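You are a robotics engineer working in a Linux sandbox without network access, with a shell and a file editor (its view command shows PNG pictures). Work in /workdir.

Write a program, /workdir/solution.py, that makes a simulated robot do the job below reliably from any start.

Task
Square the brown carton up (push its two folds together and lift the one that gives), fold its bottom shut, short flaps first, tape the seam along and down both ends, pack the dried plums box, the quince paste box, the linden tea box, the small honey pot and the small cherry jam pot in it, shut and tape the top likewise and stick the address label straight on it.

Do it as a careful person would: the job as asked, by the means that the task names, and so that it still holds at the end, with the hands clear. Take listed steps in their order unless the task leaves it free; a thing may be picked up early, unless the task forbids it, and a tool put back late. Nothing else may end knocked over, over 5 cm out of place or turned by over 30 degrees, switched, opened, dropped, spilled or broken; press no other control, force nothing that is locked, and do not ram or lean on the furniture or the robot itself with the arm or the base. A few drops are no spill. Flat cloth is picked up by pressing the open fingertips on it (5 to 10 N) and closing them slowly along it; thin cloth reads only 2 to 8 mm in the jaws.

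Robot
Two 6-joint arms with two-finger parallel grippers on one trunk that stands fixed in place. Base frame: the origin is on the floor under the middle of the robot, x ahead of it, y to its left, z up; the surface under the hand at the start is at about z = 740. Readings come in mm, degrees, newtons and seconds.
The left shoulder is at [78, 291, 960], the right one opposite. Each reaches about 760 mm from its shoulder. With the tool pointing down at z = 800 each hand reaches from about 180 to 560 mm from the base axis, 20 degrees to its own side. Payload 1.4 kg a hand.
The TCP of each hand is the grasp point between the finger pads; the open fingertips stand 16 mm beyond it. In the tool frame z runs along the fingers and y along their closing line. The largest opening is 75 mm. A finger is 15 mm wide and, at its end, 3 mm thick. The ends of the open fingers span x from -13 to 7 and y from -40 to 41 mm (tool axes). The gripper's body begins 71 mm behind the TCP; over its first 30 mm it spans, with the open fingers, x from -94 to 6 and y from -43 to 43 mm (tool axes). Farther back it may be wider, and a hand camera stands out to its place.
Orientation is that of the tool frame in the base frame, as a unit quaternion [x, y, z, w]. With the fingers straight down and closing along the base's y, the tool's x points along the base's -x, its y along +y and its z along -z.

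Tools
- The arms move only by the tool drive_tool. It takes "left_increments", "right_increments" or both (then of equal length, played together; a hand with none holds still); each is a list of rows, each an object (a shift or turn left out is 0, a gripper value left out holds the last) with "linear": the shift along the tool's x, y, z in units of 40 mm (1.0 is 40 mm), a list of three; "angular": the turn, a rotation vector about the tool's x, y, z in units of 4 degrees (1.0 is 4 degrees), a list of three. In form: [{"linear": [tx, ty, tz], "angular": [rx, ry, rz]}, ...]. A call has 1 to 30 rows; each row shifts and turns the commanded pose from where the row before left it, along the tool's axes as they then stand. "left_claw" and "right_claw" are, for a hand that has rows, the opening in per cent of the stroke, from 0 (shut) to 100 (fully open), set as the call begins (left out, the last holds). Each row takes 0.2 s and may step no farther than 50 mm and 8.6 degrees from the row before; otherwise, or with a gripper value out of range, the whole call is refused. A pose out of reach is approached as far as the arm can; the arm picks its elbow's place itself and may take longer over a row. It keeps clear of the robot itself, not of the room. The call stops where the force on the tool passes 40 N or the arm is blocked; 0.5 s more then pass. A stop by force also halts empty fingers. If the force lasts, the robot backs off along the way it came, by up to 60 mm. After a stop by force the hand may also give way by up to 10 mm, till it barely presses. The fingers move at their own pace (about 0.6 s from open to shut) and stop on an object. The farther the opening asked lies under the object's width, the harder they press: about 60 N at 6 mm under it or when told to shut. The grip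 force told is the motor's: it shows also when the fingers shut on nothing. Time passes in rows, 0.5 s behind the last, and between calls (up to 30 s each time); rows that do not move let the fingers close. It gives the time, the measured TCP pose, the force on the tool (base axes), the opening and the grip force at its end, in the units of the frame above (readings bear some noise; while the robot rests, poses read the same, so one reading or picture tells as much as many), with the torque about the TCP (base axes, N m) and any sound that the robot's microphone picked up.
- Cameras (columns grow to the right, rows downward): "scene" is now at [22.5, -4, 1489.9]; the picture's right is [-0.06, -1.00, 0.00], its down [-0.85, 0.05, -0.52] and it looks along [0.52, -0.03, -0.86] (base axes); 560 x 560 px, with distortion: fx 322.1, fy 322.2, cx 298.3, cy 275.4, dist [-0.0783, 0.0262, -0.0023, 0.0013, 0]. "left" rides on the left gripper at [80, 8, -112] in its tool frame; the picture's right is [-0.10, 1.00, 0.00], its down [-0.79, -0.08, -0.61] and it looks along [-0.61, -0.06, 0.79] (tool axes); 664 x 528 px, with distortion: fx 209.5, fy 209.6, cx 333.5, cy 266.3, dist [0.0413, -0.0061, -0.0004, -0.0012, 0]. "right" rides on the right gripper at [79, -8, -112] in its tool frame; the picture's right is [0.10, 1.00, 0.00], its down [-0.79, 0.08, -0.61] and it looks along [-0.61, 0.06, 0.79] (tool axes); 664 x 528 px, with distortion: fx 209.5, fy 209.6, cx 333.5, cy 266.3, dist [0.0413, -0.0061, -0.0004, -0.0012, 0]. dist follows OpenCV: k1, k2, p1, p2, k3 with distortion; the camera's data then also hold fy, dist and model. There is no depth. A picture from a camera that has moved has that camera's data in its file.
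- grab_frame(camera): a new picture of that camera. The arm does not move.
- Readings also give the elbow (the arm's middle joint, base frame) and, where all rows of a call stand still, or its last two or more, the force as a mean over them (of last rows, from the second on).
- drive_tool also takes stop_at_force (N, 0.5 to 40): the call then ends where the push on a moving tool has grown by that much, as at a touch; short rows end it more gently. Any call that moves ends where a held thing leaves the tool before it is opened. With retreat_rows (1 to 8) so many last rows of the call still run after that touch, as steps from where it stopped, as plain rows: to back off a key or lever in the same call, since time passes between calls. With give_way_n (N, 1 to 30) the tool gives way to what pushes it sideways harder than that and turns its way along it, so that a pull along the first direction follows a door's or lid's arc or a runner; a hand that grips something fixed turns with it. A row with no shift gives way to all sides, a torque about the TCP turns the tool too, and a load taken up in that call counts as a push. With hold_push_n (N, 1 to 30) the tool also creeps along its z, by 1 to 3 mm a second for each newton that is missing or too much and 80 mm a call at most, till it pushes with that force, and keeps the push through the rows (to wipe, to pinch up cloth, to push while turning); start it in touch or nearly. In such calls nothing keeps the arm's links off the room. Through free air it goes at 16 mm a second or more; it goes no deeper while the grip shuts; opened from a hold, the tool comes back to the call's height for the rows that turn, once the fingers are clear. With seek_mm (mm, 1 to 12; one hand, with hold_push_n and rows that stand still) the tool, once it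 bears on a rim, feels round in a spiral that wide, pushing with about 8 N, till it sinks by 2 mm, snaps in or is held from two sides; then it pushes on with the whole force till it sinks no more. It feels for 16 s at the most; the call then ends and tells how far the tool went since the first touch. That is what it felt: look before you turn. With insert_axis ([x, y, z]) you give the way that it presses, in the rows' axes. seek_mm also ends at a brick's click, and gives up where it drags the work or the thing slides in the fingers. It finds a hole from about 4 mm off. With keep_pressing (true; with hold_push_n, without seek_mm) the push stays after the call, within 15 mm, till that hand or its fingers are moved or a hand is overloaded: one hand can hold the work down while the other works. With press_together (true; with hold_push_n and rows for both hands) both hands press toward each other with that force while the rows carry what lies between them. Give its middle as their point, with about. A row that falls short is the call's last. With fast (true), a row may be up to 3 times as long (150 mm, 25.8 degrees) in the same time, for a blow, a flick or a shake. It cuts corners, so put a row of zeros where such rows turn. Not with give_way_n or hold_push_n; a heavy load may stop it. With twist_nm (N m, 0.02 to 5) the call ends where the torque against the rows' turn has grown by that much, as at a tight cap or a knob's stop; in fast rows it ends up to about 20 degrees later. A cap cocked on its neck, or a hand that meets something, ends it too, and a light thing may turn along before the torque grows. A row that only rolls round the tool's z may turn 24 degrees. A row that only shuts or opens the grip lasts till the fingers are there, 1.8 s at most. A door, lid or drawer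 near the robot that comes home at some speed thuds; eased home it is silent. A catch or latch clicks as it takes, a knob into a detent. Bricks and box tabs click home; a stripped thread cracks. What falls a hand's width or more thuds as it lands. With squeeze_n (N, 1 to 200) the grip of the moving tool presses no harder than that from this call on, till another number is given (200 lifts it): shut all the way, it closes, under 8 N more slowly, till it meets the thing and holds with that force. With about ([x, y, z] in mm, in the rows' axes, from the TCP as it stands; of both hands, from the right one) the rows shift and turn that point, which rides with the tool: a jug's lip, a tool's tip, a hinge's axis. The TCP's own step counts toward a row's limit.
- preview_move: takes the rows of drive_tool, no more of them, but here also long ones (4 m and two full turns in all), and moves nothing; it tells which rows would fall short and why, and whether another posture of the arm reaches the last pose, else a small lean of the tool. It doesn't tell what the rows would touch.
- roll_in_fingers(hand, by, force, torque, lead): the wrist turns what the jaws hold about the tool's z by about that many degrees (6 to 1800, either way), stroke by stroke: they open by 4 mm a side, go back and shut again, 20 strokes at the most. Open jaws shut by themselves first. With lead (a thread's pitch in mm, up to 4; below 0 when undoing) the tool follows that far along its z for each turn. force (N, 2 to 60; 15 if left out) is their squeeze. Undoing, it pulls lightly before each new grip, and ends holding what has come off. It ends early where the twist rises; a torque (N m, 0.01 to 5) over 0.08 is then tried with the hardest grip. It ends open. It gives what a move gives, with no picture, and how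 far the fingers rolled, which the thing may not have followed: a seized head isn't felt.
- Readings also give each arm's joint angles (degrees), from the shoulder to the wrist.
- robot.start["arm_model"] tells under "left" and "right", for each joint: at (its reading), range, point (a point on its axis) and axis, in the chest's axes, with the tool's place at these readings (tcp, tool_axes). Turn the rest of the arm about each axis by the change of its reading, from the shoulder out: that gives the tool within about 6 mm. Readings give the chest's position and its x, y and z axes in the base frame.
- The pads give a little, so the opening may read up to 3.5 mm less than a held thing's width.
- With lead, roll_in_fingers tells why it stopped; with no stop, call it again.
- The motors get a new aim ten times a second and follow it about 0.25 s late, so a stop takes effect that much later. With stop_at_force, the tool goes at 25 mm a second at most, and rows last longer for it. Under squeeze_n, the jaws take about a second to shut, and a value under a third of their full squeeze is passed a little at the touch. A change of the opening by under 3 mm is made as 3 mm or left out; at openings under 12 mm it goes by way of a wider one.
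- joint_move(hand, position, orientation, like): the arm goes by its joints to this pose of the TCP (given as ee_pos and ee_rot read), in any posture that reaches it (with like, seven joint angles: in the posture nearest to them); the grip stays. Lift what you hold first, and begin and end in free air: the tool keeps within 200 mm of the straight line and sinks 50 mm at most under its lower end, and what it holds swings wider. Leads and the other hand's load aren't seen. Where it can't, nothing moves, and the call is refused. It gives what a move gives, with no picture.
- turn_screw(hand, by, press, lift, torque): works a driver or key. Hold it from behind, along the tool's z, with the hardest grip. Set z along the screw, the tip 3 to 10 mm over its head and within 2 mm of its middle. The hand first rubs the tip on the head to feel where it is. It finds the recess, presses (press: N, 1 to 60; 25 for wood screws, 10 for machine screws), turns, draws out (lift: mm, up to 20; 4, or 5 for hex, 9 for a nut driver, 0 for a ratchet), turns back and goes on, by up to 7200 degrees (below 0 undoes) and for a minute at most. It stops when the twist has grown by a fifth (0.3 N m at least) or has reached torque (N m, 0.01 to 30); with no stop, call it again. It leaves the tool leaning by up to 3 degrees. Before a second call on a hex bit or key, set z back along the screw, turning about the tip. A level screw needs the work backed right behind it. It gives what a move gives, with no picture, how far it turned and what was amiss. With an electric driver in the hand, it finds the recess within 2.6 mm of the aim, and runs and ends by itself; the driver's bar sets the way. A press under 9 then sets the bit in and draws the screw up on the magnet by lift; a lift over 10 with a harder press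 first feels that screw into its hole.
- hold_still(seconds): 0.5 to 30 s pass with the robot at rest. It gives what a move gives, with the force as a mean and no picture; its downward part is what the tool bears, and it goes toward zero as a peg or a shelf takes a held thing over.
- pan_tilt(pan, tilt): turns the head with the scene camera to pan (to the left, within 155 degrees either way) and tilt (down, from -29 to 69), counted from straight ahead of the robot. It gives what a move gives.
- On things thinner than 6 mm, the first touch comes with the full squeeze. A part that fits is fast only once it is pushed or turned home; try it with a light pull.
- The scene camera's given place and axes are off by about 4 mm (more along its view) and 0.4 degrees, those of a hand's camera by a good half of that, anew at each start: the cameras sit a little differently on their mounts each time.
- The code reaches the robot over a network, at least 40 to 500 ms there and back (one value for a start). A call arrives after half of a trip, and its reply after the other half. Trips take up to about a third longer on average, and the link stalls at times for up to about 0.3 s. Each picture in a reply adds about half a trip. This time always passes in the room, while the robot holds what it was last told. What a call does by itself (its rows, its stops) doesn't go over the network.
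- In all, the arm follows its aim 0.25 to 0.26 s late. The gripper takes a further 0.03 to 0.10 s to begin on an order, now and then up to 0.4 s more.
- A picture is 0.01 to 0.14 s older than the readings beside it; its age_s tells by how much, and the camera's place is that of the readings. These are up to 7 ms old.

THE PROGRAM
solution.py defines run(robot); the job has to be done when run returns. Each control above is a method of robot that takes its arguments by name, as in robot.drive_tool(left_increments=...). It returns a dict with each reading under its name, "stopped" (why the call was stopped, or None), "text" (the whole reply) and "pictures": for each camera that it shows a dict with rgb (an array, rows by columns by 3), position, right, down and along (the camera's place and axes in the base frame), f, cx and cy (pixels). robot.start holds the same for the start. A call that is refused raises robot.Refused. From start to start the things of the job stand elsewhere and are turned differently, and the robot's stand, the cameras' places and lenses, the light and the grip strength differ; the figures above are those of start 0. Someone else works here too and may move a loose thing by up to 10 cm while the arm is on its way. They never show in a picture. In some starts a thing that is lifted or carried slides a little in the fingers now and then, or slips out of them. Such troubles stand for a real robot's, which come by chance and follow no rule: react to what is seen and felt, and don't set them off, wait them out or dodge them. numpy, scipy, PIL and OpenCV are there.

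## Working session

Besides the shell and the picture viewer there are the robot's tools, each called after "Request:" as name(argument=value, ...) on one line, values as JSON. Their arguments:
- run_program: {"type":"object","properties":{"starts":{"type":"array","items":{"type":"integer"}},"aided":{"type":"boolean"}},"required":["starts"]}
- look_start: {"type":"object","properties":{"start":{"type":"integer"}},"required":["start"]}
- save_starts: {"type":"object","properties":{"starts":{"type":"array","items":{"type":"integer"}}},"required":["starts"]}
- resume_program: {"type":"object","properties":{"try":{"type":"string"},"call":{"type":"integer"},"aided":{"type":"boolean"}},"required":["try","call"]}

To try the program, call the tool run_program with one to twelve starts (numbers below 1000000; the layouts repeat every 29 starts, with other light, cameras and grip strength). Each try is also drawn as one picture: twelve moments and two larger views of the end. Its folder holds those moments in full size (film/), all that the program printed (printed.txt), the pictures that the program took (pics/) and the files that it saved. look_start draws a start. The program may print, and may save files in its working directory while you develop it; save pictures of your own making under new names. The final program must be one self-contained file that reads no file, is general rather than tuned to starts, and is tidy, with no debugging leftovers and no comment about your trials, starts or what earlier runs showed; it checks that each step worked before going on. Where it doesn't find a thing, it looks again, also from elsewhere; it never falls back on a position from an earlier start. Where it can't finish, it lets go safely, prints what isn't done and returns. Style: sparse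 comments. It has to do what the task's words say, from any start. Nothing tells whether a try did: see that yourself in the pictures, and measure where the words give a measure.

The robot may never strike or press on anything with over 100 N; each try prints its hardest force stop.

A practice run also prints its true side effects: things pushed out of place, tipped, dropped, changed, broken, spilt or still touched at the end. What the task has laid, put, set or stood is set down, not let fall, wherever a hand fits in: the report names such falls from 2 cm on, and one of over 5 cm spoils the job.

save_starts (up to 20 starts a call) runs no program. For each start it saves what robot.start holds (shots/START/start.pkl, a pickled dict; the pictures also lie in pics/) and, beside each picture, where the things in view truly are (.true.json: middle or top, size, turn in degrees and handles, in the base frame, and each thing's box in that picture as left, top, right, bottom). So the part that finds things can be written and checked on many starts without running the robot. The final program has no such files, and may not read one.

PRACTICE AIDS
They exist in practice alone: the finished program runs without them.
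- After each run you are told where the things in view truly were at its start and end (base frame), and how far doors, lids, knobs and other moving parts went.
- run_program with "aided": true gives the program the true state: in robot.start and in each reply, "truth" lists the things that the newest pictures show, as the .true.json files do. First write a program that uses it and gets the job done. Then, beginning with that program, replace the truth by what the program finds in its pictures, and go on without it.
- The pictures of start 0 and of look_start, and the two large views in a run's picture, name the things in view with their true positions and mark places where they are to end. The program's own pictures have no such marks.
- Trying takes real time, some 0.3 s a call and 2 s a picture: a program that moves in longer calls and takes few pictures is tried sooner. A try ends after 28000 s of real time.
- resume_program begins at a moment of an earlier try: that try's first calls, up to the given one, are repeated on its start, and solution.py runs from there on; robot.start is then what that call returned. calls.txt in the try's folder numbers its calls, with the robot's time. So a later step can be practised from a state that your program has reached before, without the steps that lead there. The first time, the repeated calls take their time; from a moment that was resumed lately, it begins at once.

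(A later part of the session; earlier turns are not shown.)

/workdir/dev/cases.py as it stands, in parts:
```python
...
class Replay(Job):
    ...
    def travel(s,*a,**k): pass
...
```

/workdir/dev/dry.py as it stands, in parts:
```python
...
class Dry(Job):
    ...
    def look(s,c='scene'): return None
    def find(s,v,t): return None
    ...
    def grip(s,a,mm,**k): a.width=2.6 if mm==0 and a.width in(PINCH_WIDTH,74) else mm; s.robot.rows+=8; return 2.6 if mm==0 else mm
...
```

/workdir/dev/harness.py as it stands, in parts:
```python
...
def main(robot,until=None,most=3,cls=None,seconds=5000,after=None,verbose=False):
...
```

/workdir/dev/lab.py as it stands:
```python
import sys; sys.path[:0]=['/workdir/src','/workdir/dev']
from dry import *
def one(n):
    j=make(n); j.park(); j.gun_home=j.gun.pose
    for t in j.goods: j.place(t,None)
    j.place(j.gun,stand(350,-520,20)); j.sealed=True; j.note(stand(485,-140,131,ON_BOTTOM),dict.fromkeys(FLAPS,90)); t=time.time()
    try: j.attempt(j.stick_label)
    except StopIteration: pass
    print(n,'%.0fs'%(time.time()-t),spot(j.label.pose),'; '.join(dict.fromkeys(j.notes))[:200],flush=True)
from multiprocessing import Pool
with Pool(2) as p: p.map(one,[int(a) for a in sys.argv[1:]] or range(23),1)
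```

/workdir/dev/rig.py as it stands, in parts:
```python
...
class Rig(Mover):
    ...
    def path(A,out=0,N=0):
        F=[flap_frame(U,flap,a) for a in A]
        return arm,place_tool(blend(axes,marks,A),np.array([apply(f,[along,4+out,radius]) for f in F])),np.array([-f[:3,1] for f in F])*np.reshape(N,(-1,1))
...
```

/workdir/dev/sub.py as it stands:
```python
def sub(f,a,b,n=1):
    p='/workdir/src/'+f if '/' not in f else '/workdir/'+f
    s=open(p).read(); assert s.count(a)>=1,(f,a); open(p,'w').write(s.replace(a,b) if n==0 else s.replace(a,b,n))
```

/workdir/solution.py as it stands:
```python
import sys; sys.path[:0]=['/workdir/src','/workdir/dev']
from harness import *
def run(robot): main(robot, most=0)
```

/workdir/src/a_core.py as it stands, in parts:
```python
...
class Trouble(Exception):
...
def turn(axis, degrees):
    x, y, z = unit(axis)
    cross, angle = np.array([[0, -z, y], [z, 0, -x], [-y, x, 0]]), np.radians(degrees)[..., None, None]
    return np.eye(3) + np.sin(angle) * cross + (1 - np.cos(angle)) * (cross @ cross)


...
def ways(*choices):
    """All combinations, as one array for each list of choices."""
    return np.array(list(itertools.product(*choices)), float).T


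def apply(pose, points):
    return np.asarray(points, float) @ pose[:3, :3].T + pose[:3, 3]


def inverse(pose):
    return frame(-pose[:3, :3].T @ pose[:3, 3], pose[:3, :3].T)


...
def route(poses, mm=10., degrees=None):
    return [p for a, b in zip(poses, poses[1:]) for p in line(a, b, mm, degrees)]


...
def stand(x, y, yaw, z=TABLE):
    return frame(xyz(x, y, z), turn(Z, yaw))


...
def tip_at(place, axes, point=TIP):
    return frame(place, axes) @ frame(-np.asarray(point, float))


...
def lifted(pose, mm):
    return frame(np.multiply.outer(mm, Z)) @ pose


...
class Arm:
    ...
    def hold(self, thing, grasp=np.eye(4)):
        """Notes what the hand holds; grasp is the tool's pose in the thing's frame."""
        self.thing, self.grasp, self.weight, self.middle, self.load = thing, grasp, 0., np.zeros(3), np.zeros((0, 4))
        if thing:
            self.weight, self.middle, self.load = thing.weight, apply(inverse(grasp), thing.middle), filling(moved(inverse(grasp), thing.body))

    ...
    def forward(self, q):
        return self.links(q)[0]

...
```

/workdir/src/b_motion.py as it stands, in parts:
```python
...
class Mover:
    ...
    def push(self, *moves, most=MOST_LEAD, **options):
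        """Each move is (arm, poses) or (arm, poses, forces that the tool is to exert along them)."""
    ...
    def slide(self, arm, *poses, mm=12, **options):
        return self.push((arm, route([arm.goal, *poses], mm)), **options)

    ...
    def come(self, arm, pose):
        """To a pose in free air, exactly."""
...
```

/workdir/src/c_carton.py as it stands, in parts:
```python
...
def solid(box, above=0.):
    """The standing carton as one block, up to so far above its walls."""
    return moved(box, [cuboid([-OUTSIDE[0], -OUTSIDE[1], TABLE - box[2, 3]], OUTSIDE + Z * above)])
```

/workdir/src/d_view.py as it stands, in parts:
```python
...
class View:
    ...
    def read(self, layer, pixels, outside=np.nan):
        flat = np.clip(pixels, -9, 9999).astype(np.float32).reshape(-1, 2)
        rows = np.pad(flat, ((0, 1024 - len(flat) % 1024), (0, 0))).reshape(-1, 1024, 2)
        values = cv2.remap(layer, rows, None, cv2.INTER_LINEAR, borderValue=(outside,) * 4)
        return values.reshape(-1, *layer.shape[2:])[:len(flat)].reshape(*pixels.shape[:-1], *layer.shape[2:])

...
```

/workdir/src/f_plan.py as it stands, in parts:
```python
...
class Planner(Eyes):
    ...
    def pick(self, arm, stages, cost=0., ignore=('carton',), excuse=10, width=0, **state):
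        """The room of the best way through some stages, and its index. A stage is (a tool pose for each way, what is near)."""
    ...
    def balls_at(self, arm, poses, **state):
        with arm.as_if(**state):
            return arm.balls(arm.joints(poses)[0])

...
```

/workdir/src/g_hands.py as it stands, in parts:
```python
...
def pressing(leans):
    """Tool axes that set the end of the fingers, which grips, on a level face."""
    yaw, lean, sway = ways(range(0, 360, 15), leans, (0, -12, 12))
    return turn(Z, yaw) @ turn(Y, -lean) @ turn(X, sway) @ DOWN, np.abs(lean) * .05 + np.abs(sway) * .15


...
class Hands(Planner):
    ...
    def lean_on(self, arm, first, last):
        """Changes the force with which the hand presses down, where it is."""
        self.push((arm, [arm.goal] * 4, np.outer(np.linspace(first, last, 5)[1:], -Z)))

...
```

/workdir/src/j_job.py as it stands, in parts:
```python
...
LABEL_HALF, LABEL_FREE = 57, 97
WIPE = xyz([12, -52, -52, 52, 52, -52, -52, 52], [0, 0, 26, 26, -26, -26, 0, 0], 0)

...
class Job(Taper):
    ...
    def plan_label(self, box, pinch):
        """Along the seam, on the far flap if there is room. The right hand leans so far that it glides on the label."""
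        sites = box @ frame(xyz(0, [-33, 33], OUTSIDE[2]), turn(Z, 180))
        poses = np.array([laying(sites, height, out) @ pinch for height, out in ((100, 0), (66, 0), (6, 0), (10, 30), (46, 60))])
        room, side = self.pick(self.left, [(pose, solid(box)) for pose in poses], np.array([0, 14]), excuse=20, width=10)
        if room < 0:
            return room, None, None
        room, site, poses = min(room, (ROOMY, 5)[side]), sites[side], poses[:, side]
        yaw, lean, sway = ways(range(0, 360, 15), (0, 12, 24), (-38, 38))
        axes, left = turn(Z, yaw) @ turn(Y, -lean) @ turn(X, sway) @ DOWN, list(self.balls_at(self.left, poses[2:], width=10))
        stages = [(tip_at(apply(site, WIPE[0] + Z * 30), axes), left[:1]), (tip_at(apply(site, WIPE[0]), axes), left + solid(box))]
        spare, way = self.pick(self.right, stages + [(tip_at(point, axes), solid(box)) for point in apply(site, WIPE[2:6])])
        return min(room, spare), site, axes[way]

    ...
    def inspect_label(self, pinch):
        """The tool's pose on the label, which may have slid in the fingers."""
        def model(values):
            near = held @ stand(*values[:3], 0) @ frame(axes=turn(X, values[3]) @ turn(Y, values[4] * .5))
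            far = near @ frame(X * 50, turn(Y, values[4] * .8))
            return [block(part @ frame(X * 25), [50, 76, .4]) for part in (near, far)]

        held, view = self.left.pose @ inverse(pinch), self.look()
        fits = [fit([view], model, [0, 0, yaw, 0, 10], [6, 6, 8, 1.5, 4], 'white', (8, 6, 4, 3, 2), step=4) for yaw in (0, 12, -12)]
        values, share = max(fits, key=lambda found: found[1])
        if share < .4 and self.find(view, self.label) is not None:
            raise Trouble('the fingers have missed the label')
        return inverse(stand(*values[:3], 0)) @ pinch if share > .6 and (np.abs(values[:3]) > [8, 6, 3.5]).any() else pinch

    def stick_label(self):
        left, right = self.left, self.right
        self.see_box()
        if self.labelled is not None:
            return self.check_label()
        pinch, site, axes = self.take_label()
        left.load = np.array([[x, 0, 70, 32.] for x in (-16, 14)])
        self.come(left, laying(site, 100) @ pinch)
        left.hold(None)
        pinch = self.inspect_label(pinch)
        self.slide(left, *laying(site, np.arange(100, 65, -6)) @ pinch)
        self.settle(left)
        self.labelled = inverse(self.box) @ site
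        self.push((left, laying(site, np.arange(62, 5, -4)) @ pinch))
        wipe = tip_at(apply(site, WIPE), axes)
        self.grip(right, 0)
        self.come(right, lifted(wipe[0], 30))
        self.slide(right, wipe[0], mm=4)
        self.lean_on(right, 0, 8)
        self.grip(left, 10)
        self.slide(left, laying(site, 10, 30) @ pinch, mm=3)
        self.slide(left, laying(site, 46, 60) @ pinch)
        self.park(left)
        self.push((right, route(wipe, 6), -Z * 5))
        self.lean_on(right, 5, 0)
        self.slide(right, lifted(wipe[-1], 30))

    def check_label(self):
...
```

View /workdir/dev/m.png

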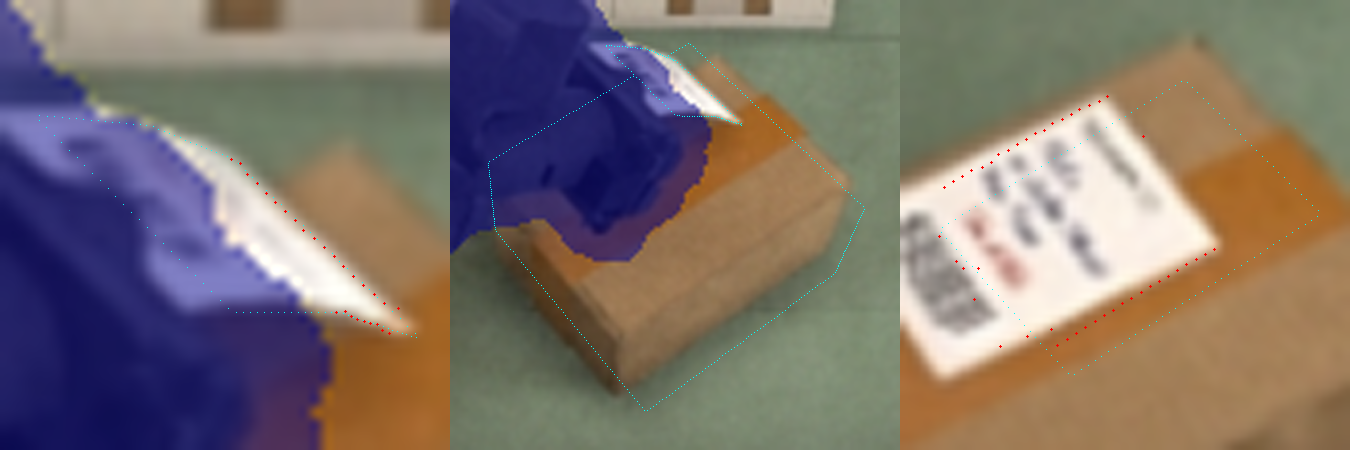

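```bash
cd /workdir && export OMP_NUM_THREADS=1 OPENBLAS_NUM_THREADS=1; python3 - <<'E'
import sys; sys.path[:0]=['dev']
from sub import sub
sub('j_job.py',"WIPE = xyz([12, -52, -52, 52, 52, -52, -52, 52], [0, 0, 26, 26, -26, -26, 0, 0], 0)","DABS = xyz([12, 0, -11, -22, -33, -43, -50, -50, -50, 22, 32, 42, 50, 50, 50], [0, 24, -24, 0, 24, -24, -26, 0, 26, -24, 24, 0, 26, 0, -26], 0)")
sub('j_job.py',""" The right hand leans so far that it glides on the label.""","")
sub('j_job.py',"""        yaw, lean, sway = ways(range(0, 360, 15), (0, 12, 24), (-38, 38))
        axes, left = turn(Z, yaw) @ turn(Y, -lean) @ turn(X, sway) @ DOWN, list(self.balls_at(self.left, poses[2:], width=10))
        stages = [(tip_at(apply(site, WIPE[0] + Z * 30), axes), left[:1]), (tip_at(apply(site, WIPE[0]), axes), left + solid(box))]
        spare, way = self.pick(self.right, stages + [(tip_at(point, axes), solid(box)) for point in apply(site, WIPE[2:6])])
""","""        (axes, cost), left = pressing((0, 12, 24, 36)), list(self.balls_at(self.left, poses[2:], width=10))
        stages = [(tip_at(apply(site, DABS[0] + Z * 30), axes), left[:1]), (tip_at(apply(site, DABS[0]), axes), left + solid(box))]
        spare, way = self.pick(self.right, stages + [(tip_at(point, axes), solid(box)) for point in apply(site, DABS[[6, 8, 12, 14]])], cost)
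""")
sub('j_job.py',"""        wipe = tip_at(apply(site, WIPE), axes)
        self.grip(right, 0)
        self.come(right, lifted(wipe[0], 30))
        self.slide(right, wipe[0], mm=4)
""","""        dabs = tip_at(apply(site, DABS), axes)
        self.grip(right, 0)
        self.come(right, lifted(dabs[0], 30))
        self.slide(right, dabs[0], mm=4)
""")
sub('j_job.py',"""        self.push((right, route(wipe, 6), -Z * 5))
        self.lean_on(right, 5, 0)
        self.slide(right, lifted(wipe[-1], 30))
""","""        self.lean_on(right, 8, 0)
        for dab in dabs[1:]:
            way = route([right.goal, lifted(right.goal, 16), lifted(dab, 16)], 8) + list(lifted(dab, [12, 8, 4, 0, 0, 0, 0, 0, 0]))
            self.push((right, way, np.outer(np.r_[np.zeros(len(way) - 5), 4, 7, 7, 3, 0], -Z)), rest=0)
        self.slide(right, lifted(dabs[-1], 35))
""")
sub('j_job.py',"""        held, view = self.left.pose @ inverse(pinch), self.look()
        fits = [fit([view], model, [0, 0, yaw, 0, 10], [6, 6, 8, 1.5, 4], 'white', (8, 6, 4, 3, 2), step=4) for yaw in (0, 12, -12)]
        values, share = max(fits, key=lambda found: found[1])
        if share < .4 and self.find(view, self.label) is not None:
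            raise Trouble('the fingers have missed the label')
        return inverse(stand(*values[:3], 0)) @ pinch if share > .6 and (np.abs(values[:3]) > [8, 6, 3.5]).any() else pinch
""","""        held = self.left.pose @ inverse(pinch)
        outlooks = self.outlooks(self.right, apply(held, X * 50), 200, 320, (10, 10, 0))
        if not len(outlooks):
            return pinch
        eyes = apply(inverse(held), (self.right.forward(outlooks) @ self.right.lens)[:, :3, 3]) - X * 50
        self.travel(self.right, outlooks[(eyes @ [.3, 0, 1] / np.linalg.norm(eyes, axis=1)).argmax()])
        view = self.look('right')
        fits = [fit([view], model, [0, 0, yaw, 0, 12], [6, 6, 8, 2, 4], 'white', (16, 10, 6, 4, 3), step=4) for yaw in (0, 12, -12)]
        values, share = max(fits, key=lambda found: found[1])
        if share < .3:
            raise Trouble('the label is not in the hand')
        return inverse(stand(*values[:3], 0)) @ pinch if share > .6 and (np.abs(values[:3]) > [6, 5, 2]).any() else pinch
""")
sub('j_job.py',"""        left.hold(None)
        pinch = self.inspect_label(pinch)
""","""        pinch = self.inspect_label(pinch)
        left.hold(None)
""")
E
python3 dev/lab.py 4 7 12 9 | cut -c1-200
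cat > dev/build.py <<'E'
"""src/*.py -> one file (default solution.py)"""
import sys,glob,re
parts=[re.sub(r'\Afrom [a-z]_\w+ import \*\n+','',open(f).read()).rstrip() for f in sorted(glob.glob('/workdir/src/[a-z]_*.py'))]
open(sys.argv[1] if len(sys.argv)>1 else '/workdir/solution.py','w').write('\n\n\n'.join(parts)+'\n')
E
python3 dev/build.py /tmp/s.py; wc /tmp/s.py; python3 -c "import runpy; runpy.run_path('/tmp/s.py')"; python3 -m pyflakes /tmp/s.py 2>&1 | head
```

```text
7 5s [507. 275.  -3.] drag [450. -15. 150.]; r=6; ! take_label left address label 0; label [  0. -33.] 180.0
12 3s [555. 243.   1.] drag [465. -60. 126.]; r=14; label [  0. -33.] 180.0
4 10s [425. 303.   3.] drag [450. -30. 120.]; r=5; ! take_label left address label -0; label [-0. 33.] 180.0
9 6s [538. 247.  14.] drag [435. -45. 126.]; r=15; label [  0. -33.] 180.0
  2180  14141 115175 /tmp/s.py
python3.13: No module named pyflakes
```

```bash
cd /workdir && cat > solution.py <<'E'
import sys; sys.path[:0]=['/workdir/src','/workdir/dev']
from harness import *
def run(robot): main(robot, most=5, seconds=3600)
E
```

```text
(no output)
```

Request:
run_program(starts=[23,24,25,26,27,28,0,1,2,3,5,13], aided=true)

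```text
start 23: the program ran to its end; ended at 2176 s after 1356 calls; force stops 0; side effects: sk parcel front top is still touched; sk tape gun is still touched; picture: runs/093_start23/film.png
truly, at the start (base frame, mm): brown carton middle [460.0, 13.0, 742.0], turned -84.0 degrees; dried plums box middle [345.0, 222.0, 758.0], turned -66.0 degrees; brown carton inside top [416.0, 8.0, 818.0], turned -84.0 degrees; quince paste box middle [352.0, 384.0, 754.0], turned -79.0 degrees; linden tea box middle [681.0, 377.0, 760.0], turned -51.0 degrees; small honey pot middle [398.0, -563.0, 761.0], turned -77.0 degrees; small cherry jam pot middle [637.0, -111.0, 761.0], turned -27.0 degrees; address label middle [546.0, 217.0, 815.0], turned -76.0 degrees; red tape gun middle [438.0, -329.0, 769.0], turned 1.0 degrees; brown carton right bottom flap middle [395.0, -180.0, 744.0], turned to -0.0 degrees (shut 90.0, open 0.0); brown carton back bottom flap middle [387.0, -145.0, 751.0], turned to 0.0 degrees (shut 90.0, open 0.0); brown carton back wall middle [476.0, -136.0, 751.0], turned to 178.0 degrees (shut 90.0, open 0.0)
truly, at the end (base frame, mm): brown carton middle [537.0, -67.0, 792.0], turned -44.0 degrees; address label middle [546.0, 217.0, 815.0], turned -76.0 degrees; brown carton front top flap middle [511.0, -95.0, 843.0], turned to 90.3 degrees (shut 90.0, open 0.0); red tape gun middle [343.0, 10.0, 978.0], turned -45.0 degrees; brown carton left top flap middle [432.0, -72.0, 839.0], turned to 90.0 degrees (shut 90.0, open 0.0); brown carton back top flap middle [458.0, -152.0, 843.0], turned to 90.2 degrees (shut 90.0, open 0.0); brown carton left wall middle [404.0, -46.0, 792.0], turned to 89.4 degrees (shut 90.0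, open 0.0); brown carton back wall middle [432.0, -179.0, 792.0], turned to 90.6 degrees (shut 90.0, open 0.0); leaflet middle [807.0, -110.0, 873.0], turned -85.0 degrees; label feeder middle [571.0, 223.0, 777.0], turned -76.0 degrees
truly, parts that move: brown carton right bottom flap turns from 90 (shut) to 0 (open) degrees: -0 at the start, -0 to 140 on the way, 89.8 at the end; brown carton back bottom flap turns from 90 (shut) to 0 (open) degrees: 0 at the start, -16.8 to 90.3 on the way, 90.2 at the end; brown carton back wall turns from 90 (shut) to 0 (open) degrees: 178 at the start, 45 to 178 on the way, 90.6 at the end; brown carton left wall turns from 90 (shut) to 0 (open) degrees: 2 at the start, 2 to 135 on the way, 89.4 at the end; brown carton left top flap turns from 90 (shut) to 0 (open) degrees: 0 at the start, 0 to 138.2 on the way, 90 at the end; brown carton front top flap turns from 90 (shut) to 0 (open) degrees: 0 at the start, -2.2 to 90.3 on the way, 90.3 at the end; brown carton left bottom flap turns from 90 (shut) to 0 (open) degrees: 0 at the start, 0 to 144.4 on the way, 89.8 at the end; brown carton front bottom flap turns from 90 (shut) to 0 (open) degrees: 0 at the start, 0 to 90.3 on the way, 90.2 at the end
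GAVE UP at tape the top; troubles 6; sim 2176 s, real 3187 s

start 24: the program ran to its end; ended at 996 s after 557 calls; force stops 0; side effects: none; picture: runs/093_start24/film.png
truly, at the start (base frame, mm): dried plums box middle [403.0, 308.0, 758.0], turned 21.0 degrees; brown carton inside top [435.0, 124.0, 818.0], turned -106.0 degrees; quince paste box middle [406.0, 393.0, 754.0], turned 169.0 degrees; linden tea box middle [544.0, 433.0, 760.0], turned -66.0 degrees; small honey pot middle [565.0, -479.0, 761.0], turned 1.0 degrees; small cherry jam pot middle [581.0, -386.0, 761.0], turned 5.0 degrees; address label middle [661.0, 363.0, 815.0], turned -105.0 degrees; brown carton back bottom flap middle [351.0, -8.0, 751.0], turned to 0.0 degrees (shut 90.0, open 0.0); brown carton back wall middle [436.0, -33.0, 751.0], turned to 178.0 degrees (shut 90.0, open 0.0); brown carton front bottom flap middle [393.0, 136.0, 742.0], turned to 0.0 degrees (shut 90.0, open 0.0); brown carton left bottom flap middle [406.0, 169.0, 748.0], turned to 0.0 degrees (shut 90.0, open 0.0); brown carton back top flap middle [521.0, -58.0, 751.0], turned to 0.0 degrees (shut 90.0, open 0.0); brown carton left wall middle [488.0, 145.0, 748.0], turned to 2.0 degrees (shut 90.0, open 0.0); brown carton front top flap middle [563.0, 86.0, 742.0], turned to 0.0 degrees (shut 90.0, open 0.0); brown carton left top flap middle [569.0, 121.0, 748.0], turned to 0.0 degrees (shut 90.0, open 0.0); red tape gun middle [533.0, -229.0, 769.0], turned 8.0 degrees
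truly, at the end (base frame, mm): brown carton middle [390.0, -204.0, 866.0], turned -42.0 degrees; dried plums box middle [403.0, 308.0, 758.0], turned 21.0 degrees; brown carton inside top [442.0, -147.0, 911.0], turned -42.0 degrees; quince paste box middle [407.0, 405.0, 754.0], turned -176.0 degrees; linden tea box middle [544.0, 433.0, 760.0], turned -66.0 degrees; small honey pot middle [495.0, -391.0, 761.0], turned 0.0 degrees; small cherry jam pot middle [525.0, -492.0, 761.0], turned -26.0 degrees; address label middle [661.0, 363.0, 815.0], turned -105.0 degrees; red tape gun middle [414.0, -442.0, 769.0], turned -104.0 degrees; brown carton front bottom flap middle [407.0, -185.0, 946.0], turned to 41.9 degrees (shut 90.0, open 0.0)
truly, parts that move: brown carton back bottom flap turns from 90 (shut) to 0 (open) degrees: 0 at the start, -15.2 to 76.6 on the way, 35.8 at the end; brown carton back wall turns from 90 (shut) to 0 (open) degrees: 178 at the start, 45 to 178 on the way, 92.6 at the end; brown carton front bottom flap turns from 90 (shut) to 0 (open) degrees: 0 at the start, -1.5 to 76.6 on the way, 41.9 at the end; brown carton left bottom flap turns from 90 (shut) to 0 (open) degrees: 0 at the start, 0 to 145 on the way, 88.5 at the end; brown carton back top flap turns from 90 (shut) to 0 (open) degrees: 0 at the start, 0 to 2.5 on the way, 1 at the end; brown carton left wall turns from 90 (shut) to 0 (open) degrees: 2 at the start, 2 to 135 on the way, 87.4 at the end; brown carton front top flap turns from 90 (shut) to 0 (open) degrees: 0 at the start, 0 to 1.7 on the way, 1.4 at the end; brown carton left top flap turns from 90 (shut) to 0 (open) degrees: 0 at the start, 0 to 0 on the way, -0 at the end
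GAVE UP at tape the bottom; troubles 6; sim 992 s, real 1202 s

start 25: the program ran to its end; ended at 895 s after 470 calls; force stops 0; side effects: none; picture: runs/093_start25/film.png
truly, at the start (base frame, mm): brown carton middle [340.0, 53.0, 742.0], turned -68.0 degrees; dried plums box middle [586.0, 13.0, 758.0], turned 73.0 degrees; brown carton inside top [298.0, 36.0, 818.0], turned -68.0 degrees; quince paste box middle [332.0, 406.0, 754.0], turned 154.0 degrees; linden tea box middle [407.0, 266.0, 760.0], turned 138.0 degrees; small honey pot middle [283.0, -414.0, 761.0], turned -177.0 degrees; small cherry jam pot middle [428.0, -501.0, 761.0], turned 86.0 degrees; address label middle [554.0, 299.0, 815.0], turned -92.0 degrees; red tape gun middle [424.0, -285.0, 769.0], turned -2.0 degrees; brown carton right bottom flap middle [329.0, -150.0, 744.0], turned to -0.0 degrees (shut 90.0, open 0.0); brown carton back bottom flap middle [313.0, -119.0, 751.0], turned to 0.0 degrees (shut 90.0, open 0.0); brown carton right wall middle [408.0, -119.0, 744.0], turned to 2.0 degrees (shut 90.0, open 0.0); brown carton back wall middle [395.0, -87.0, 751.0], turned to 178.0 degrees (shut 90.0, open 0.0); label feeder middle [580.0, 298.0, 777.0], turned -92.0 degrees
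truly, at the end (base frame, mm): brown carton middle [274.0, -7.0, 866.0], turned -104.0 degrees; dried plums box middle [446.0, 392.0, 758.0], turned 117.0 degrees; quince paste box middle [332.0, 406.0, 754.0], turned 154.0 degrees; linden tea box middle [393.0, 317.0, 760.0], turned 136.0 degrees; small honey pot middle [283.0, -414.0, 761.0], turned -177.0 degrees; small cherry jam pot middle [487.0, -406.0, 761.0], turned 26.0 degrees; address label middle [554.0, 299.0, 815.0], turned -92.0 degrees; brown carton back bottom flap middle [398.0, -38.0, 945.0], turned to 42.9 degrees (shut 90.0, open 0.0); brown carton back wall middle [423.0, -45.0, 866.0], turned to 90.1 degrees (shut 90.0, open 0.0); brown carton right bottom flap middle [331.0, -97.0, 916.0], turned to 86.3 degrees (shut 90.0, open 0.0); brown carton left bottom flap middle [367.0, 46.0, 916.0], turned to 86.2 degrees (shut 90.0, open 0.0); brown carton front bottom flap middle [294.0, -12.0, 949.0], turned to 32.8 degrees (shut 90.0, open 0.0); brown carton back top flap middle [422.0, -45.0, 778.0], turned to 1.3 degrees (shut 90.0, open 0.0); brown carton front top flap middle [275.0, -7.0, 778.0], turned to 1.3 degrees (shut 90.0, open 0.0); leaflet middle [782.0, 59.0, 873.0], turned -96.0 degrees; label feeder middle [580.0, 298.0, 777.0], turned -92.0 degrees
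truly, parts that move: brown carton right bottom flap turns from 90 (shut) to 0 (open) degrees: -0 at the start, -0 to 139.4 on the way, 86.3 at the end; brown carton back bottom flap turns from 90 (shut) to 0 (open) degrees: 0 at the start, -17.6 to 77.8 on the way, 42.9 at the end; brown carton right wall turns from 90 (shut) to 0 (open) degrees: 2 at the start, 2 to 135 on the way, 89.9 at the end; brown carton back wall turns from 90 (shut) to 0 (open) degrees: 178 at the start, 45 to 178 on the way, 90.1 at the end; brown carton left wall turns from 90 (shut) to 0 (open) degrees: 2 at the start, 2 to 135 on the way, 89.9 at the end; brown carton left bottom flap turns from 90 (shut) to 0 (open) degrees: 0 at the start, 0 to 144.7 on the way, 86.2 at the end; brown carton left top flap turns from 90 (shut) to 0 (open) degrees: 0 at the start, 0 to 2.2 on the way, 1.3 at the end; brown carton front bottom flap turns from 90 (shut) to 0 (open) degrees: 0 at the start, -1.5 to 76.3 on the way, 32.8 at the end
GAVE UP at fold the other long flap of the bottom; troubles 6; sim 892 s, real 987 s

start 26: the program did not end by itself; ended at 204 s after 152 calls; force stops 0; side effects: sk tape gun is still touched; picture: runs/093_start26/film.png
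truly, at the start (base frame, mm): brown carton middle [478.0, 82.0, 742.0], turned -118.0 degrees; dried plums box middle [327.0, 310.0, 758.0], turned -40.0 degrees; brown carton inside top [439.0, 103.0, 818.0], turned -118.0 degrees; quince paste box middle [367.0, 570.0, 754.0], turned 109.0 degrees; linden tea box middle [441.0, 300.0, 760.0], turned 151.0 degrees; small honey pot middle [633.0, -50.0, 761.0], turned 64.0 degrees; small cherry jam pot middle [458.0, -464.0, 761.0], turned 44.0 degrees; address label middle [584.0, 372.0, 815.0], turned -72.0 degrees; red tape gun middle [500.0, -253.0, 769.0], turned -16.0 degrees; brown carton right top flap middle [466.0, -121.0, 744.0], turned to -0.0 degrees (shut 90.0, open 0.0); brown carton right wall middle [391.0, -81.0, 744.0], turned to 2.0 degrees (shut 90.0, open 0.0); brown carton back top flap middle [486.0, -92.0, 751.0], turned to 0.0 degrees (shut 90.0, open 0.0); brown carton right bottom flap middle [316.0, -41.0, 744.0], turned to -0.0 degrees (shut 90.0, open 0.0); brown carton back wall middle [407.0, -50.0, 751.0], turned to 178.0 degrees (shut 90.0, open 0.0); brown carton back bottom flap middle [329.0, -8.0, 751.0], turned to 0.0 degrees (shut 90.0, open 0.0)
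truly, at the end (base frame, mm): brown carton middle [478.0, 82.0, 742.0], turned -118.0 degrees; dried plums box middle [327.0, 310.0, 758.0], turned -40.0 degrees; brown carton inside top [439.0, 103.0, 818.0], turned -118.0 degrees; quince paste box middle [367.0, 570.0, 754.0], turned 109.0 degrees; linden tea box middle [441.0, 300.0, 760.0], turned 151.0 degrees; small honey pot middle [381.0, -413.0, 761.0], turned 64.0 degrees; small cherry jam pot middle [458.0, -464.0, 761.0], turned 44.0 degrees; address label middle [584.0, 372.0, 815.0], turned -72.0 degrees; red tape gun middle [498.0, -252.0, 813.0], turned -16.0 degrees; brown carton right top flap middle [466.0, -121.0, 744.0], turned to -0.0 degrees (shut 90.0, open 0.0); brown carton back top flap middle [486.0, -92.0, 751.0], turned to 0.0 degrees (shut 90.0, open 0.0); brown carton right wall middle [391.0, -81.0, 744.0], turned to 2.0 degrees (shut 90.0, open 0.0); brown carton back wall middle [407.0, -50.0, 751.0], turned to 178.0 degrees (shut 90.0, open 0.0); brown carton back bottom flap middle [329.0, -8.0, 751.0], turned to 0.0 degrees (shut 90.0, open 0.0); brown carton front top flap middle [556.0, 41.0, 742.0], turned to 0.0 degrees (shut 90.0, open 0.0); brown carton left top flap middle [569.0, 73.0, 748.0], turned to 0.0 degrees (shut 90.0, open 0.0)
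truly, parts that move: brown carton right top flap turns from 90 (shut) to 0 (open) degrees: -0 at the start, -0 to -0 on the way, -0 at the end; brown carton right wall turns from 90 (shut) to 0 (open) degrees: 2 at the start, 2 to 2 on the way, 2 at the end; brown carton back top flap turns from 90 (shut) to 0 (open) degrees: 0 at the start, 0 to 0 on the way, 0 at the end; brown carton right bottom flap turns from 90 (shut) to 0 (open) degrees: -0 at the start, -0 to -0 on the way, -0 at the end; brown carton back wall turns from 90 (shut) to 0 (open) degrees: 178 at the start, 178 to 178 on the way, 178 at the end; brown carton back bottom flap turns from 90 (shut) to 0 (open) degrees: 0 at the start, 0 to 0 on the way, 0 at the end; brown carton left wall turns from 90 (shut) to 0 (open) degrees: 2 at the start, 2 to 2 on the way, 2 at the end; brown carton left bottom flap turns from 90 (shut) to 0 (open) degrees: 0 at the start, 0 to 0 on the way, 0 at the end

start 27: the program ran to its end; ended at 1562 s after 941 calls; force stops 0; side effects: none; picture: runs/093_start27/film.png
truly, at the start (base frame, mm): brown carton middle [435.0, -19.0, 742.0], turned -87.0 degrees; dried plums box middle [367.0, 317.0, 758.0], turned 90.0 degrees; brown carton inside top [390.0, -22.0, 818.0], turned -87.0 degrees; quince paste box middle [365.0, 209.0, 754.0], turned 147.0 degrees; linden tea box middle [406.0, 500.0, 760.0], turned -19.0 degrees; small honey pot middle [338.0, -480.0, 761.0], turned -115.0 degrees; small cherry jam pot middle [706.0, -431.0, 761.0], turned -139.0 degrees; address label middle [526.0, 260.0, 815.0], turned -122.0 degrees; red tape gun middle [433.0, -343.0, 769.0], turned 3.0 degrees; brown carton right bottom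 flap middle [360.0, -209.0, 744.0], turned to -0.0 degrees (shut 90.0, open 0.0); brown carton right wall middle [444.0, -204.0, 744.0], turned to 2.0 degrees (shut 90.0, open 0.0); brown carton back bottom flap middle [354.0, -174.0, 751.0], turned to 0.0 degrees (shut 90.0, open 0.0); brown carton back wall middle [443.0, -169.0, 751.0], turned to 178.0 degrees (shut 90.0, open 0.0); label feeder middle [548.0, 246.0, 777.0], turned -122.0 degrees; brown carton back top flap middle [531.0, -164.0, 751.0], turned to 0.0 degrees (shut 90.0, open 0.0)
truly, at the end (base frame, mm): brown carton middle [539.0, -96.0, 792.0], turned -90.0 degrees; dried plums box middle [506.0, -157.0, 765.0], turned 92.0 degrees; small honey pot middle [502.0, -70.0, 768.0], turned 68.0 degrees; address label middle [526.0, 260.0, 815.0], turned -122.0 degrees; brown carton left top flap middle [463.0, -23.0, 842.0], turned to 86.2 degrees (shut 90.0, open 0.0); brown carton front top flap middle [515.0, -96.0, 872.0], turned to 40.3 degrees (shut 90.0, open 0.0); brown carton left wall middle [463.0, 15.0, 792.0], turned to 89.7 degrees (shut 90.0, open 0.0); brown carton back top flap middle [409.0, -97.0, 874.0], turned to 36.5 degrees (shut 90.0, open 0.0); brown carton right top flap middle [463.0, -170.0, 842.0], turned to 85.8 degrees (shut 90.0, open 0.0); brown carton back wall middle [386.0, -97.0, 792.0], turned to 90.3 degrees (shut 90.0, open 0.0); brown carton right wall middle [463.0, -209.0, 792.0], turned to 89.7 degrees (shut 90.0, open 0.0); label feeder middle [548.0, 246.0, 777.0], turned -122.0 degrees; leaflet middle [816.0, -76.0, 873.0], turned -83.0 degrees
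truly, parts that move: brown carton right bottom flap turns from 90 (shut) to 0 (open) degrees: -0 at the start, -0 to 139.5 on the way, 89.8 at the end; brown carton right wall turns from 90 (shut) to 0 (open) degrees: 2 at the start, 2 to 135 on the way, 89.7 at the end; brown carton back bottom flap turns from 90 (shut) to 0 (open) degrees: 0 at the start, -18.7 to 90.3 on the way, 90.2 at the end; brown carton back wall turns from 90 (shut) to 0 (open) degrees: 178 at the start, 45 to 178 on the way, 90.3 at the end; brown carton back top flap turns from 90 (shut) to 0 (open) degrees: 0 at the start, -0.7 to 76.9 on the way, 36.5 at the end; brown carton left wall turns from 90 (shut) to 0 (open) degrees: 2 at the start, 2 to 135 on the way, 89.7 at the end; brown carton left bottom flap turns from 90 (shut) to 0 (open) degrees: 0 at the start, 0 to 144.7 on the way, 89.7 at the end; brown carton front bottom flap turns from 90 (shut) to 0 (open) degrees: 0 at the start, 0 to 90.3 on the way, 90.1 at the end
GAVE UP at fold the other long flap of the top; troubles 6; sim 1561 s, real 2005 s

start 28: the program ran to its end; ended at 1499 s after 889 calls; force stops 6, the hardest at 42 N; side effects: sk parcel left top is still touched; sk parcel right top is still touched; picture: runs/093_start28/film.png
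truly, at the start (base frame, mm): brown carton middle [402.0, 63.0, 742.0], turned -59.0 degrees; dried plums box middle [410.0, 269.0, 758.0], turned 41.0 degrees; brown carton inside top [363.0, 40.0, 818.0], turned -59.0 degrees; quince paste box middle [296.0, 293.0, 754.0], turned 124.0 degrees; linden tea box middle [469.0, 417.0, 760.0], turned -125.0 degrees; small honey pot middle [368.0, -485.0, 761.0], turned -91.0 degrees; small cherry jam pot middle [573.0, -508.0, 761.0], turned 69.0 degrees; address label middle [537.0, 275.0, 815.0], turned -85.0 degrees; red tape gun middle [412.0, -305.0, 769.0], turned -6.0 degrees; brown carton right bottom flap middle [423.0, -140.0, 744.0], turned to -0.0 degrees (shut 90.0, open 0.0); brown carton back bottom flap middle [401.0, -111.0, 751.0], turned to 0.0 degrees (shut 90.0, open 0.0); label feeder middle [563.0, 277.0, 777.0], turned -85.0 degrees
truly, at the end (base frame, mm): brown carton middle [482.0, -13.0, 792.0], turned -115.0 degrees; dried plums box middle [432.0, -48.0, 765.0], turned -113.0 degrees; quince paste box middle [391.0, 17.0, 802.0], turned 66.0 degrees; linden tea box middle [366.0, -15.0, 767.0], turned 65.0 degrees; small honey pot middle [462.0, 25.0, 767.0], turned 20.0 degrees; address label middle [537.0, 275.0, 815.0], turned -85.0 degrees; brown carton left top flap middle [458.0, 120.0, 877.0], turned to 2.4 degrees (shut 90.0, open 0.0); brown carton right top flap middle [366.0, -81.0, 877.0], turned to 2.5 degrees (shut 90.0, open 0.0); brown carton left wall middle [459.0, 121.0, 792.0], turned to 89.9 degrees (shut 90.0, open 0.0); brown carton right wall middle [365.0, -82.0, 792.0], turned to 89.9 degrees (shut 90.0, open 0.0); brown carton front top flap middle [483.0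, -13.0, 881.0], turned to -1.0 degrees (shut 90.0, open 0.0); brown carton left bottom flap middle [443.0, 86.0, 745.0], turned to 89.7 degrees (shut 90.0, open 0.0); brown carton back top flap middle [345.0, 50.0, 881.0], turned to 4.8 degrees (shut 90.0, open 0.0); brown carton right bottom flap middle [381.0, -48.0, 745.0], turned to 89.7 degrees (shut 90.0, open 0.0); brown carton back wall middle [342.0, 51.0, 792.0], turned to 90.1 degrees (shut 90.0, open 0.0); brown carton front bottom flap middle [447.0, 3.0, 742.0], turned to 90.0 degrees (shut 90.0, open 0.0)
truly, parts that move: brown carton right bottom flap turns from 90 (shut) to 0 (open) degrees: -0 at the start, -0 to 139.3 on the way, 89.7 at the end; brown carton back bottom flap turns from 90 (shut) to 0 (open) degrees: 0 at the start, -15.9 to 90.3 on the way, 90 at the end; brown carton left bottom flap turns from 90 (shut) to 0 (open) degrees: 0 at the start, 0 to 144.6 on the way, 89.7 at the end; brown carton left wall turns from 90 (shut) to 0 (open) degrees: 2 at the start, 2 to 135 on the way, 89.9 at the end; brown carton front bottom flap turns from 90 (shut) to 0 (open) degrees: 0 at the start, -3.8 to 90.3 on the way, 90 at the end; brown carton left top flap turns from 90 (shut) to 0 (open) degrees: 0 at the start, 0 to 2.4 on the way, 2.4 at the end; brown carton front top flap turns from 90 (shut) to 0 (open) degrees: 0 at the start, -1.5 to 1.3 on the way, -1 at the end; brown carton back wall turns from 90 (shut) to 0 (open) degrees: 178 at the start, 45 to 178 on the way, 90.1 at the end
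GAVE UP at fold the short flaps of the top; troubles 6; sim 1498 s, real 1901 s

start 0: the program ran to its end; ended at 1550 s after 927 calls; force stops 6, the hardest at 45 N; side effects: sk parcel left top is still touched; sk parcel right top is still touched; picture: runs/093_start0/film.png
truly, at the start (base frame, mm): dried plums box middle [410.0, 225.0, 758.0], turned -85.0 degrees; brown carton inside top [395.0, 25.0, 818.0], turned -90.0 degrees; quince paste box middle [409.0, 451.0, 754.0], turned -122.0 degrees; linden tea box middle [520.0, 415.0, 760.0], turned 4.0 degrees; small honey pot middle [363.0, -496.0, 761.0], turned 132.0 degrees; small cherry jam pot middle [503.0, -535.0, 761.0], turned -78.0 degrees; address label middle [550.0, 240.0, 815.0], turned -90.0 degrees; brown carton back bottom flap middle [351.0, -125.0, 751.0], turned to 0.0 degrees (shut 90.0, open 0.0); brown carton front bottom flap middle [351.0, 25.0, 742.0], turned to 0.0 degrees (shut 90.0, open 0.0); brown carton left bottom flap middle [355.0, 60.0, 748.0], turned to 0.0 degrees (shut 90.0, open 0.0); brown carton back wall middle [440.0, -125.0, 751.0], turned to 178.0 degrees (shut 90.0, open 0.0); brown carton left wall middle [440.0, 60.0, 748.0], turned to 2.0 degrees (shut 90.0, open 0.0); brown carton back top flap middle [529.0, -125.0, 751.0], turned to 0.0 degrees (shut 90.0, open 0.0); brown carton front top flap middle [529.0, 25.0, 742.0], turned to 0.0 degrees (shut 90.0, open 0.0); brown carton left top flap middle [525.0, 60.0, 748.0], turned to 0.0 degrees (shut 90.0, open 0.0); label feeder middle [576.0, 240.0, 777.0], turned -90.0 degrees
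truly, at the end (base frame, mm): brown carton middle [475.0, -41.0, 792.0], turned -124.0 degrees; dried plums box middle [417.0, -66.0, 765.0], turned -125.0 degrees; quince paste box middle [388.0, 4.0, 802.0], turned 56.0 degrees; linden tea box middle [364.0, -23.0, 767.0], turned -125.0 degrees; small honey pot middle [461.0, 6.0, 768.0], turned -127.0 degrees; address label middle [550.0, 240.0, 815.0], turned -90.0 degrees; brown carton right top flap middle [348.0, -90.0, 877.0], turned to 2.4 degrees (shut 90.0, open 0.0); brown carton left top flap middle [472.0, 92.0, 877.0], turned to 2.4 degrees (shut 90.0, open 0.0); brown carton left wall middle [473.0, 93.0, 792.0], turned to 88.3 degrees (shut 90.0, open 0.0); brown carton right wall middle [347.0, -92.0, 792.0], turned to 88.3 degrees (shut 90.0, open 0.0); brown carton front top flap middle [475.0, -41.0, 881.0], turned to -0.6 degrees (shut 90.0, open 0.0); brown carton back top flap middle [348.0, 41.0, 881.0], turned to 4.3 degrees (shut 90.0, open 0.0); brown carton left bottom flap middle [453.0, 61.0, 745.0], turned to 89.7 degrees (shut 90.0, open 0.0); brown carton back wall middle [346.0, 42.0, 792.0], turned to 91.7 degrees (shut 90.0, open 0.0); label feeder middle [576.0, 240.0, 777.0], turned -90.0 degrees; brown carton front bottom flap middle [443.0, -19.0, 742.0], turned to 90.0 degrees (shut 90.0, open 0.0)
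truly, parts that move: brown carton back bottom flap turns from 90 (shut) to 0 (open) degrees: 0 at the start, -17.3 to 90.3 on the way, 90.2 at the end; brown carton front bottom flap turns from 90 (shut) to 0 (open) degrees: 0 at the start, -0.3 to 90.3 on the way, 90 at the end; brown carton left bottom flap turns from 90 (shut) to 0 (open) degrees: 0 at the start, 0 to 143.1 on the way, 89.7 at the end; brown carton back wall turns from 90 (shut) to 0 (open) degrees: 178 at the start, 45 to 178 on the way, 91.7 at the end; brown carton left wall turns from 90 (shut) to 0 (open) degrees: 2 at the start, 2 to 135 on the way, 88.3 at the end; brown carton back top flap turns from 90 (shut) to 0 (open) degrees: 0 at the start, 0 to 7.2 on the way, 4.3 at the end; brown carton front top flap turns from 90 (shut) to 0 (open) degrees: 0 at the start, -0.6 to 1.6 on the way, -0.6 at the end; brown carton left top flap turns from 90 (shut) to 0 (open) degrees: 0 at the start, -1 to 2.6 on the way, 2.4 at the end
GAVE UP at fold the short flaps of the top; troubles 6; sim 1550 s, real 1966 s

start 1: the program ran to its end; ended at 811 s after 474 calls; force stops 0; side effects: none; picture: runs/093_start1/film.png
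truly, at the start (base frame, mm): brown carton middle [524.0, 113.0, 742.0], turned -123.0 degrees; dried plums box middle [486.0, 342.0, 758.0], turned 99.0 degrees; brown carton inside top [486.0, 137.0, 818.0], turned -123.0 degrees; quince paste box middle [699.0, 216.0, 754.0], turned -153.0 degrees; linden tea box middle [537.0, 465.0, 760.0], turned 151.0 degrees; small honey pot middle [392.0, -477.0, 761.0], turned -121.0 degrees; small cherry jam pot middle [723.0, -375.0, 761.0], turned 95.0 degrees; address label middle [611.0, 343.0, 815.0], turned -90.0 degrees; brown carton right bottom flap middle [352.0, 4.0, 744.0], turned to -0.0 degrees (shut 90.0, open 0.0); brown carton back bottom flap middle [367.0, 36.0, 751.0], turned to 0.0 degrees (shut 90.0, open 0.0); brown carton right wall middle [423.0, -42.0, 744.0], turned to 2.0 degrees (shut 90.0, open 0.0); brown carton back wall middle [442.0, -13.0, 751.0], turned to 178.0 degrees (shut 90.0, open 0.0); brown carton back top flap middle [516.0, -61.0, 751.0], turned to 0.0 degrees (shut 90.0, open 0.0); brown carton front bottom flap middle [449.0, 161.0, 742.0], turned to 0.0 degrees (shut 90.0, open 0.0); red tape gun middle [512.0, -224.0, 769.0], turned -5.0 degrees; brown carton left bottom flap middle [472.0, 189.0, 748.0], turned to 0.0 degrees (shut 90.0, open 0.0)
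truly, at the end (base frame, mm): brown carton middle [408.0, -84.0, 866.0], turned -81.0 degrees; dried plums box middle [486.0, 342.0, 758.0], turned 99.0 degrees; quince paste box middle [372.0, 343.0, 754.0], turned -147.0 degrees; linden tea box middle [537.0, 465.0, 760.0], turned 151.0 degrees; small honey pot middle [392.0, -477.0, 761.0], turned -121.0 degrees; small cherry jam pot middle [402.0, -403.0, 761.0], turned 156.0 degrees; address label middle [611.0, 343.0, 815.0], turned -90.0 degrees; brown carton back bottom flap middle [535.0, -65.0, 946.0], turned to 41.6 degrees (shut 90.0, open 0.0); brown carton left bottom flap middle [472.0, 0.0, 916.0], turned to 85.7 degrees (shut 90.0, open 0.0); brown carton left wall middle [467.0, 38.0, 866.0], turned to 89.5 degrees (shut 90.0, open 0.0); brown carton back wall middle [560.0, -61.0, 866.0], turned to 90.5 degrees (shut 90.0, open 0.0); brown carton front bottom flap middle [427.0, -81.0, 950.0], turned to 29.4 degrees (shut 90.0, open 0.0); brown carton right bottom flap middle [496.0, -146.0, 916.0], turned to 86.6 degrees (shut 90.0, open 0.0); brown carton left top flap middle [467.0, 37.0, 782.0], turned to 1.3 degrees (shut 90.0, open 0.0); brown carton back top flap middle [559.0, -61.0, 778.0], turned to 0.8 degrees (shut 90.0, open 0.0); brown carton front top flap middle [409.0, -84.0, 778.0], turned to 1.2 degrees (shut 90.0, open 0.0)
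truly, parts that move: brown carton right bottom flap turns from 90 (shut) to 0 (open) degrees: -0 at the start, -0 to 143.9 on the way, 86.6 at the end; brown carton back bottom flap turns from 90 (shut) to 0 (open) degrees: 0 at the start, -16.6 to 77.9 on the way, 41.6 at the end; brown carton right wall turns from 90 (shut) to 0 (open) degrees: 2 at the start, 2 to 135 on the way, 87.9 at the end; brown carton back wall turns from 90 (shut) to 0 (open) degrees: 178 at the start, 45 to 178 on the way, 90.5 at the end; brown carton back top flap turns from 90 (shut) to 0 (open) degrees: 0 at the start, -0.3 to 1 on the way, 0.8 at the end; brown carton front bottom flap turns from 90 (shut) to 0 (open) degrees: 0 at the start, -4.2 to 76.9 on the way, 29.4 at the end; brown carton left bottom flap turns from 90 (shut) to 0 (open) degrees: 0 at the start, 0 to 144.5 on the way, 85.7 at the end; brown carton left wall turns from 90 (shut) to 0 (open) degrees: 2 at the start, 2 to 135 on the way, 89.5 at the end
GAVE UP at fold the other long flap of the bottom; troubles 6; sim 810 s, real 922 s

start 2: the program ran to its end; ended at 243 s after 187 calls; force stops 0; side effects: none; picture: runs/093_start2/film.png
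truly, at the start (base frame, mm): brown carton middle [433.0, 69.0, 742.0], turned -90.0 degrees; dried plums box middle [402.0, 268.0, 758.0], turned -91.0 degrees; brown carton inside top [389.0, 69.0, 818.0], turned -90.0 degrees; quince paste box middle [707.0, 418.0, 754.0], turned 114.0 degrees; linden tea box middle [484.0, 496.0, 760.0], turned 130.0 degrees; small honey pot middle [420.0, -479.0, 761.0], turned -72.0 degrees; small cherry jam pot middle [565.0, -423.0, 761.0], turned -109.0 degrees; address label middle [555.0, 275.0, 815.0], turned -73.0 degrees; brown carton back bottom flap middle [345.0, -81.0, 751.0], turned to 0.0 degrees (shut 90.0, open 0.0); brown carton front bottom flap middle [344.0, 69.0, 742.0], turned to 0.0 degrees (shut 90.0, open 0.0); brown carton left bottom flap middle [348.0, 104.0, 748.0], turned to 0.0 degrees (shut 90.0, open 0.0); brown carton back wall middle [434.0, -81.0, 751.0], turned to 178.0 degrees (shut 90.0, open 0.0); brown carton left wall middle [433.0, 104.0, 748.0], turned to 2.0 degrees (shut 90.0, open 0.0); brown carton back top flap middle [523.0, -80.0, 751.0], turned to 0.0 degrees (shut 90.0, open 0.0); brown carton front top flap middle [522.0, 70.0, 742.0], turned to 0.0 degrees (shut 90.0, open 0.0); brown carton left top flap middle [518.0, 105.0, 748.0], turned to 0.0 degrees (shut 90.0, open 0.0)
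truly, at the end (base frame, mm): dried plums box middle [390.0, 347.0, 758.0], turned 30.0 degrees; brown carton inside top [389.0, 69.0, 818.0], turned -90.0 degrees; quince paste box middle [707.0, 418.0, 754.0], turned 114.0 degrees; linden tea box middle [484.0, 496.0, 760.0], turned 130.0 degrees; small honey pot middle [420.0, -479.0, 761.0], turned -72.0 degrees; small cherry jam pot middle [560.0, -421.0, 761.0], turned -105.0 degrees; address label middle [555.0, 275.0, 815.0], turned -73.0 degrees
truly, parts that move: brown carton back bottom flap turns from 90 (shut) to 0 (open) degrees: 0 at the start, 0 to 0 on the way, 0 at the end; brown carton front bottom flap turns from 90 (shut) to 0 (open) degrees: 0 at the start, 0 to 0 on the way, 0 at the end; brown carton left bottom flap turns from 90 (shut) to 0 (open) degrees: 0 at the start, 0 to 0 on the way, 0 at the end; brown carton back wall turns from 90 (shut) to 0 (open) degrees: 178 at the start, 178 to 178 on the way, 178 at the end; brown carton left wall turns from 90 (shut) to 0 (open) degrees: 2 at the start, 2 to 2 on the way, 2 at the end; brown carton back top flap turns from 90 (shut) to 0 (open) degrees: 0 at the start, 0 to 0 on the way, 0 at the end; brown carton front top flap turns from 90 (shut) to 0 (open) degrees: 0 at the start, 0 to 0 on the way, 0 at the end; brown carton left top flap turns from 90 (shut) to 0 (open) degrees: 0 at the start, 0 to 0 on the way, 0 at the end
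GAVE UP at move the cherry jam pot out of the way; troubles 6; sim 240 s, real 280 s

start 3: the program ran to its end; ended at 410 s after 307 calls; force stops 0; side effects: sk quince is still touched; picture: runs/093_start3/film.png
truly, at the start (base frame, mm): brown carton middle [440.0, 54.0, 742.0], turned -112.0 degrees; dried plums box middle [316.0, 279.0, 758.0], turned 106.0 degrees; brown carton inside top [399.0, 70.0, 818.0], turned -112.0 degrees; quince paste box middle [619.0, 395.0, 754.0], turned -72.0 degrees; linden tea box middle [401.0, 542.0, 760.0], turned 60.0 degrees; small honey pot middle [635.0, -436.0, 761.0], turned -166.0 degrees; small cherry jam pot middle [338.0, -526.0, 761.0], turned 69.0 degrees; address label middle [464.0, 301.0, 815.0], turned -65.0 degrees; red tape gun middle [444.0, -322.0, 769.0], turned -1.0 degrees; label feeder middle [488.0, 312.0, 777.0], turned -65.0 degrees; brown carton right wall middle [371.0, -118.0, 744.0], turned to 2.0 degrees (shut 90.0, open 0.0); brown carton right top flap middle [450.0, -150.0, 744.0], turned to -0.0 degrees (shut 90.0, open 0.0); brown carton right bottom flap middle [293.0, -87.0, 744.0], turned to -0.0 degrees (shut 90.0, open 0.0); brown carton back wall middle [384.0, -86.0, 751.0], turned to 178.0 degrees (shut 90.0, open 0.0); brown carton back top flap middle [467.0, -119.0, 751.0], turned to 0.0 degrees (shut 90.0, open 0.0); brown carton back bottom flap middle [302.0, -53.0, 751.0], turned to 0.0 degrees (shut 90.0, open 0.0)
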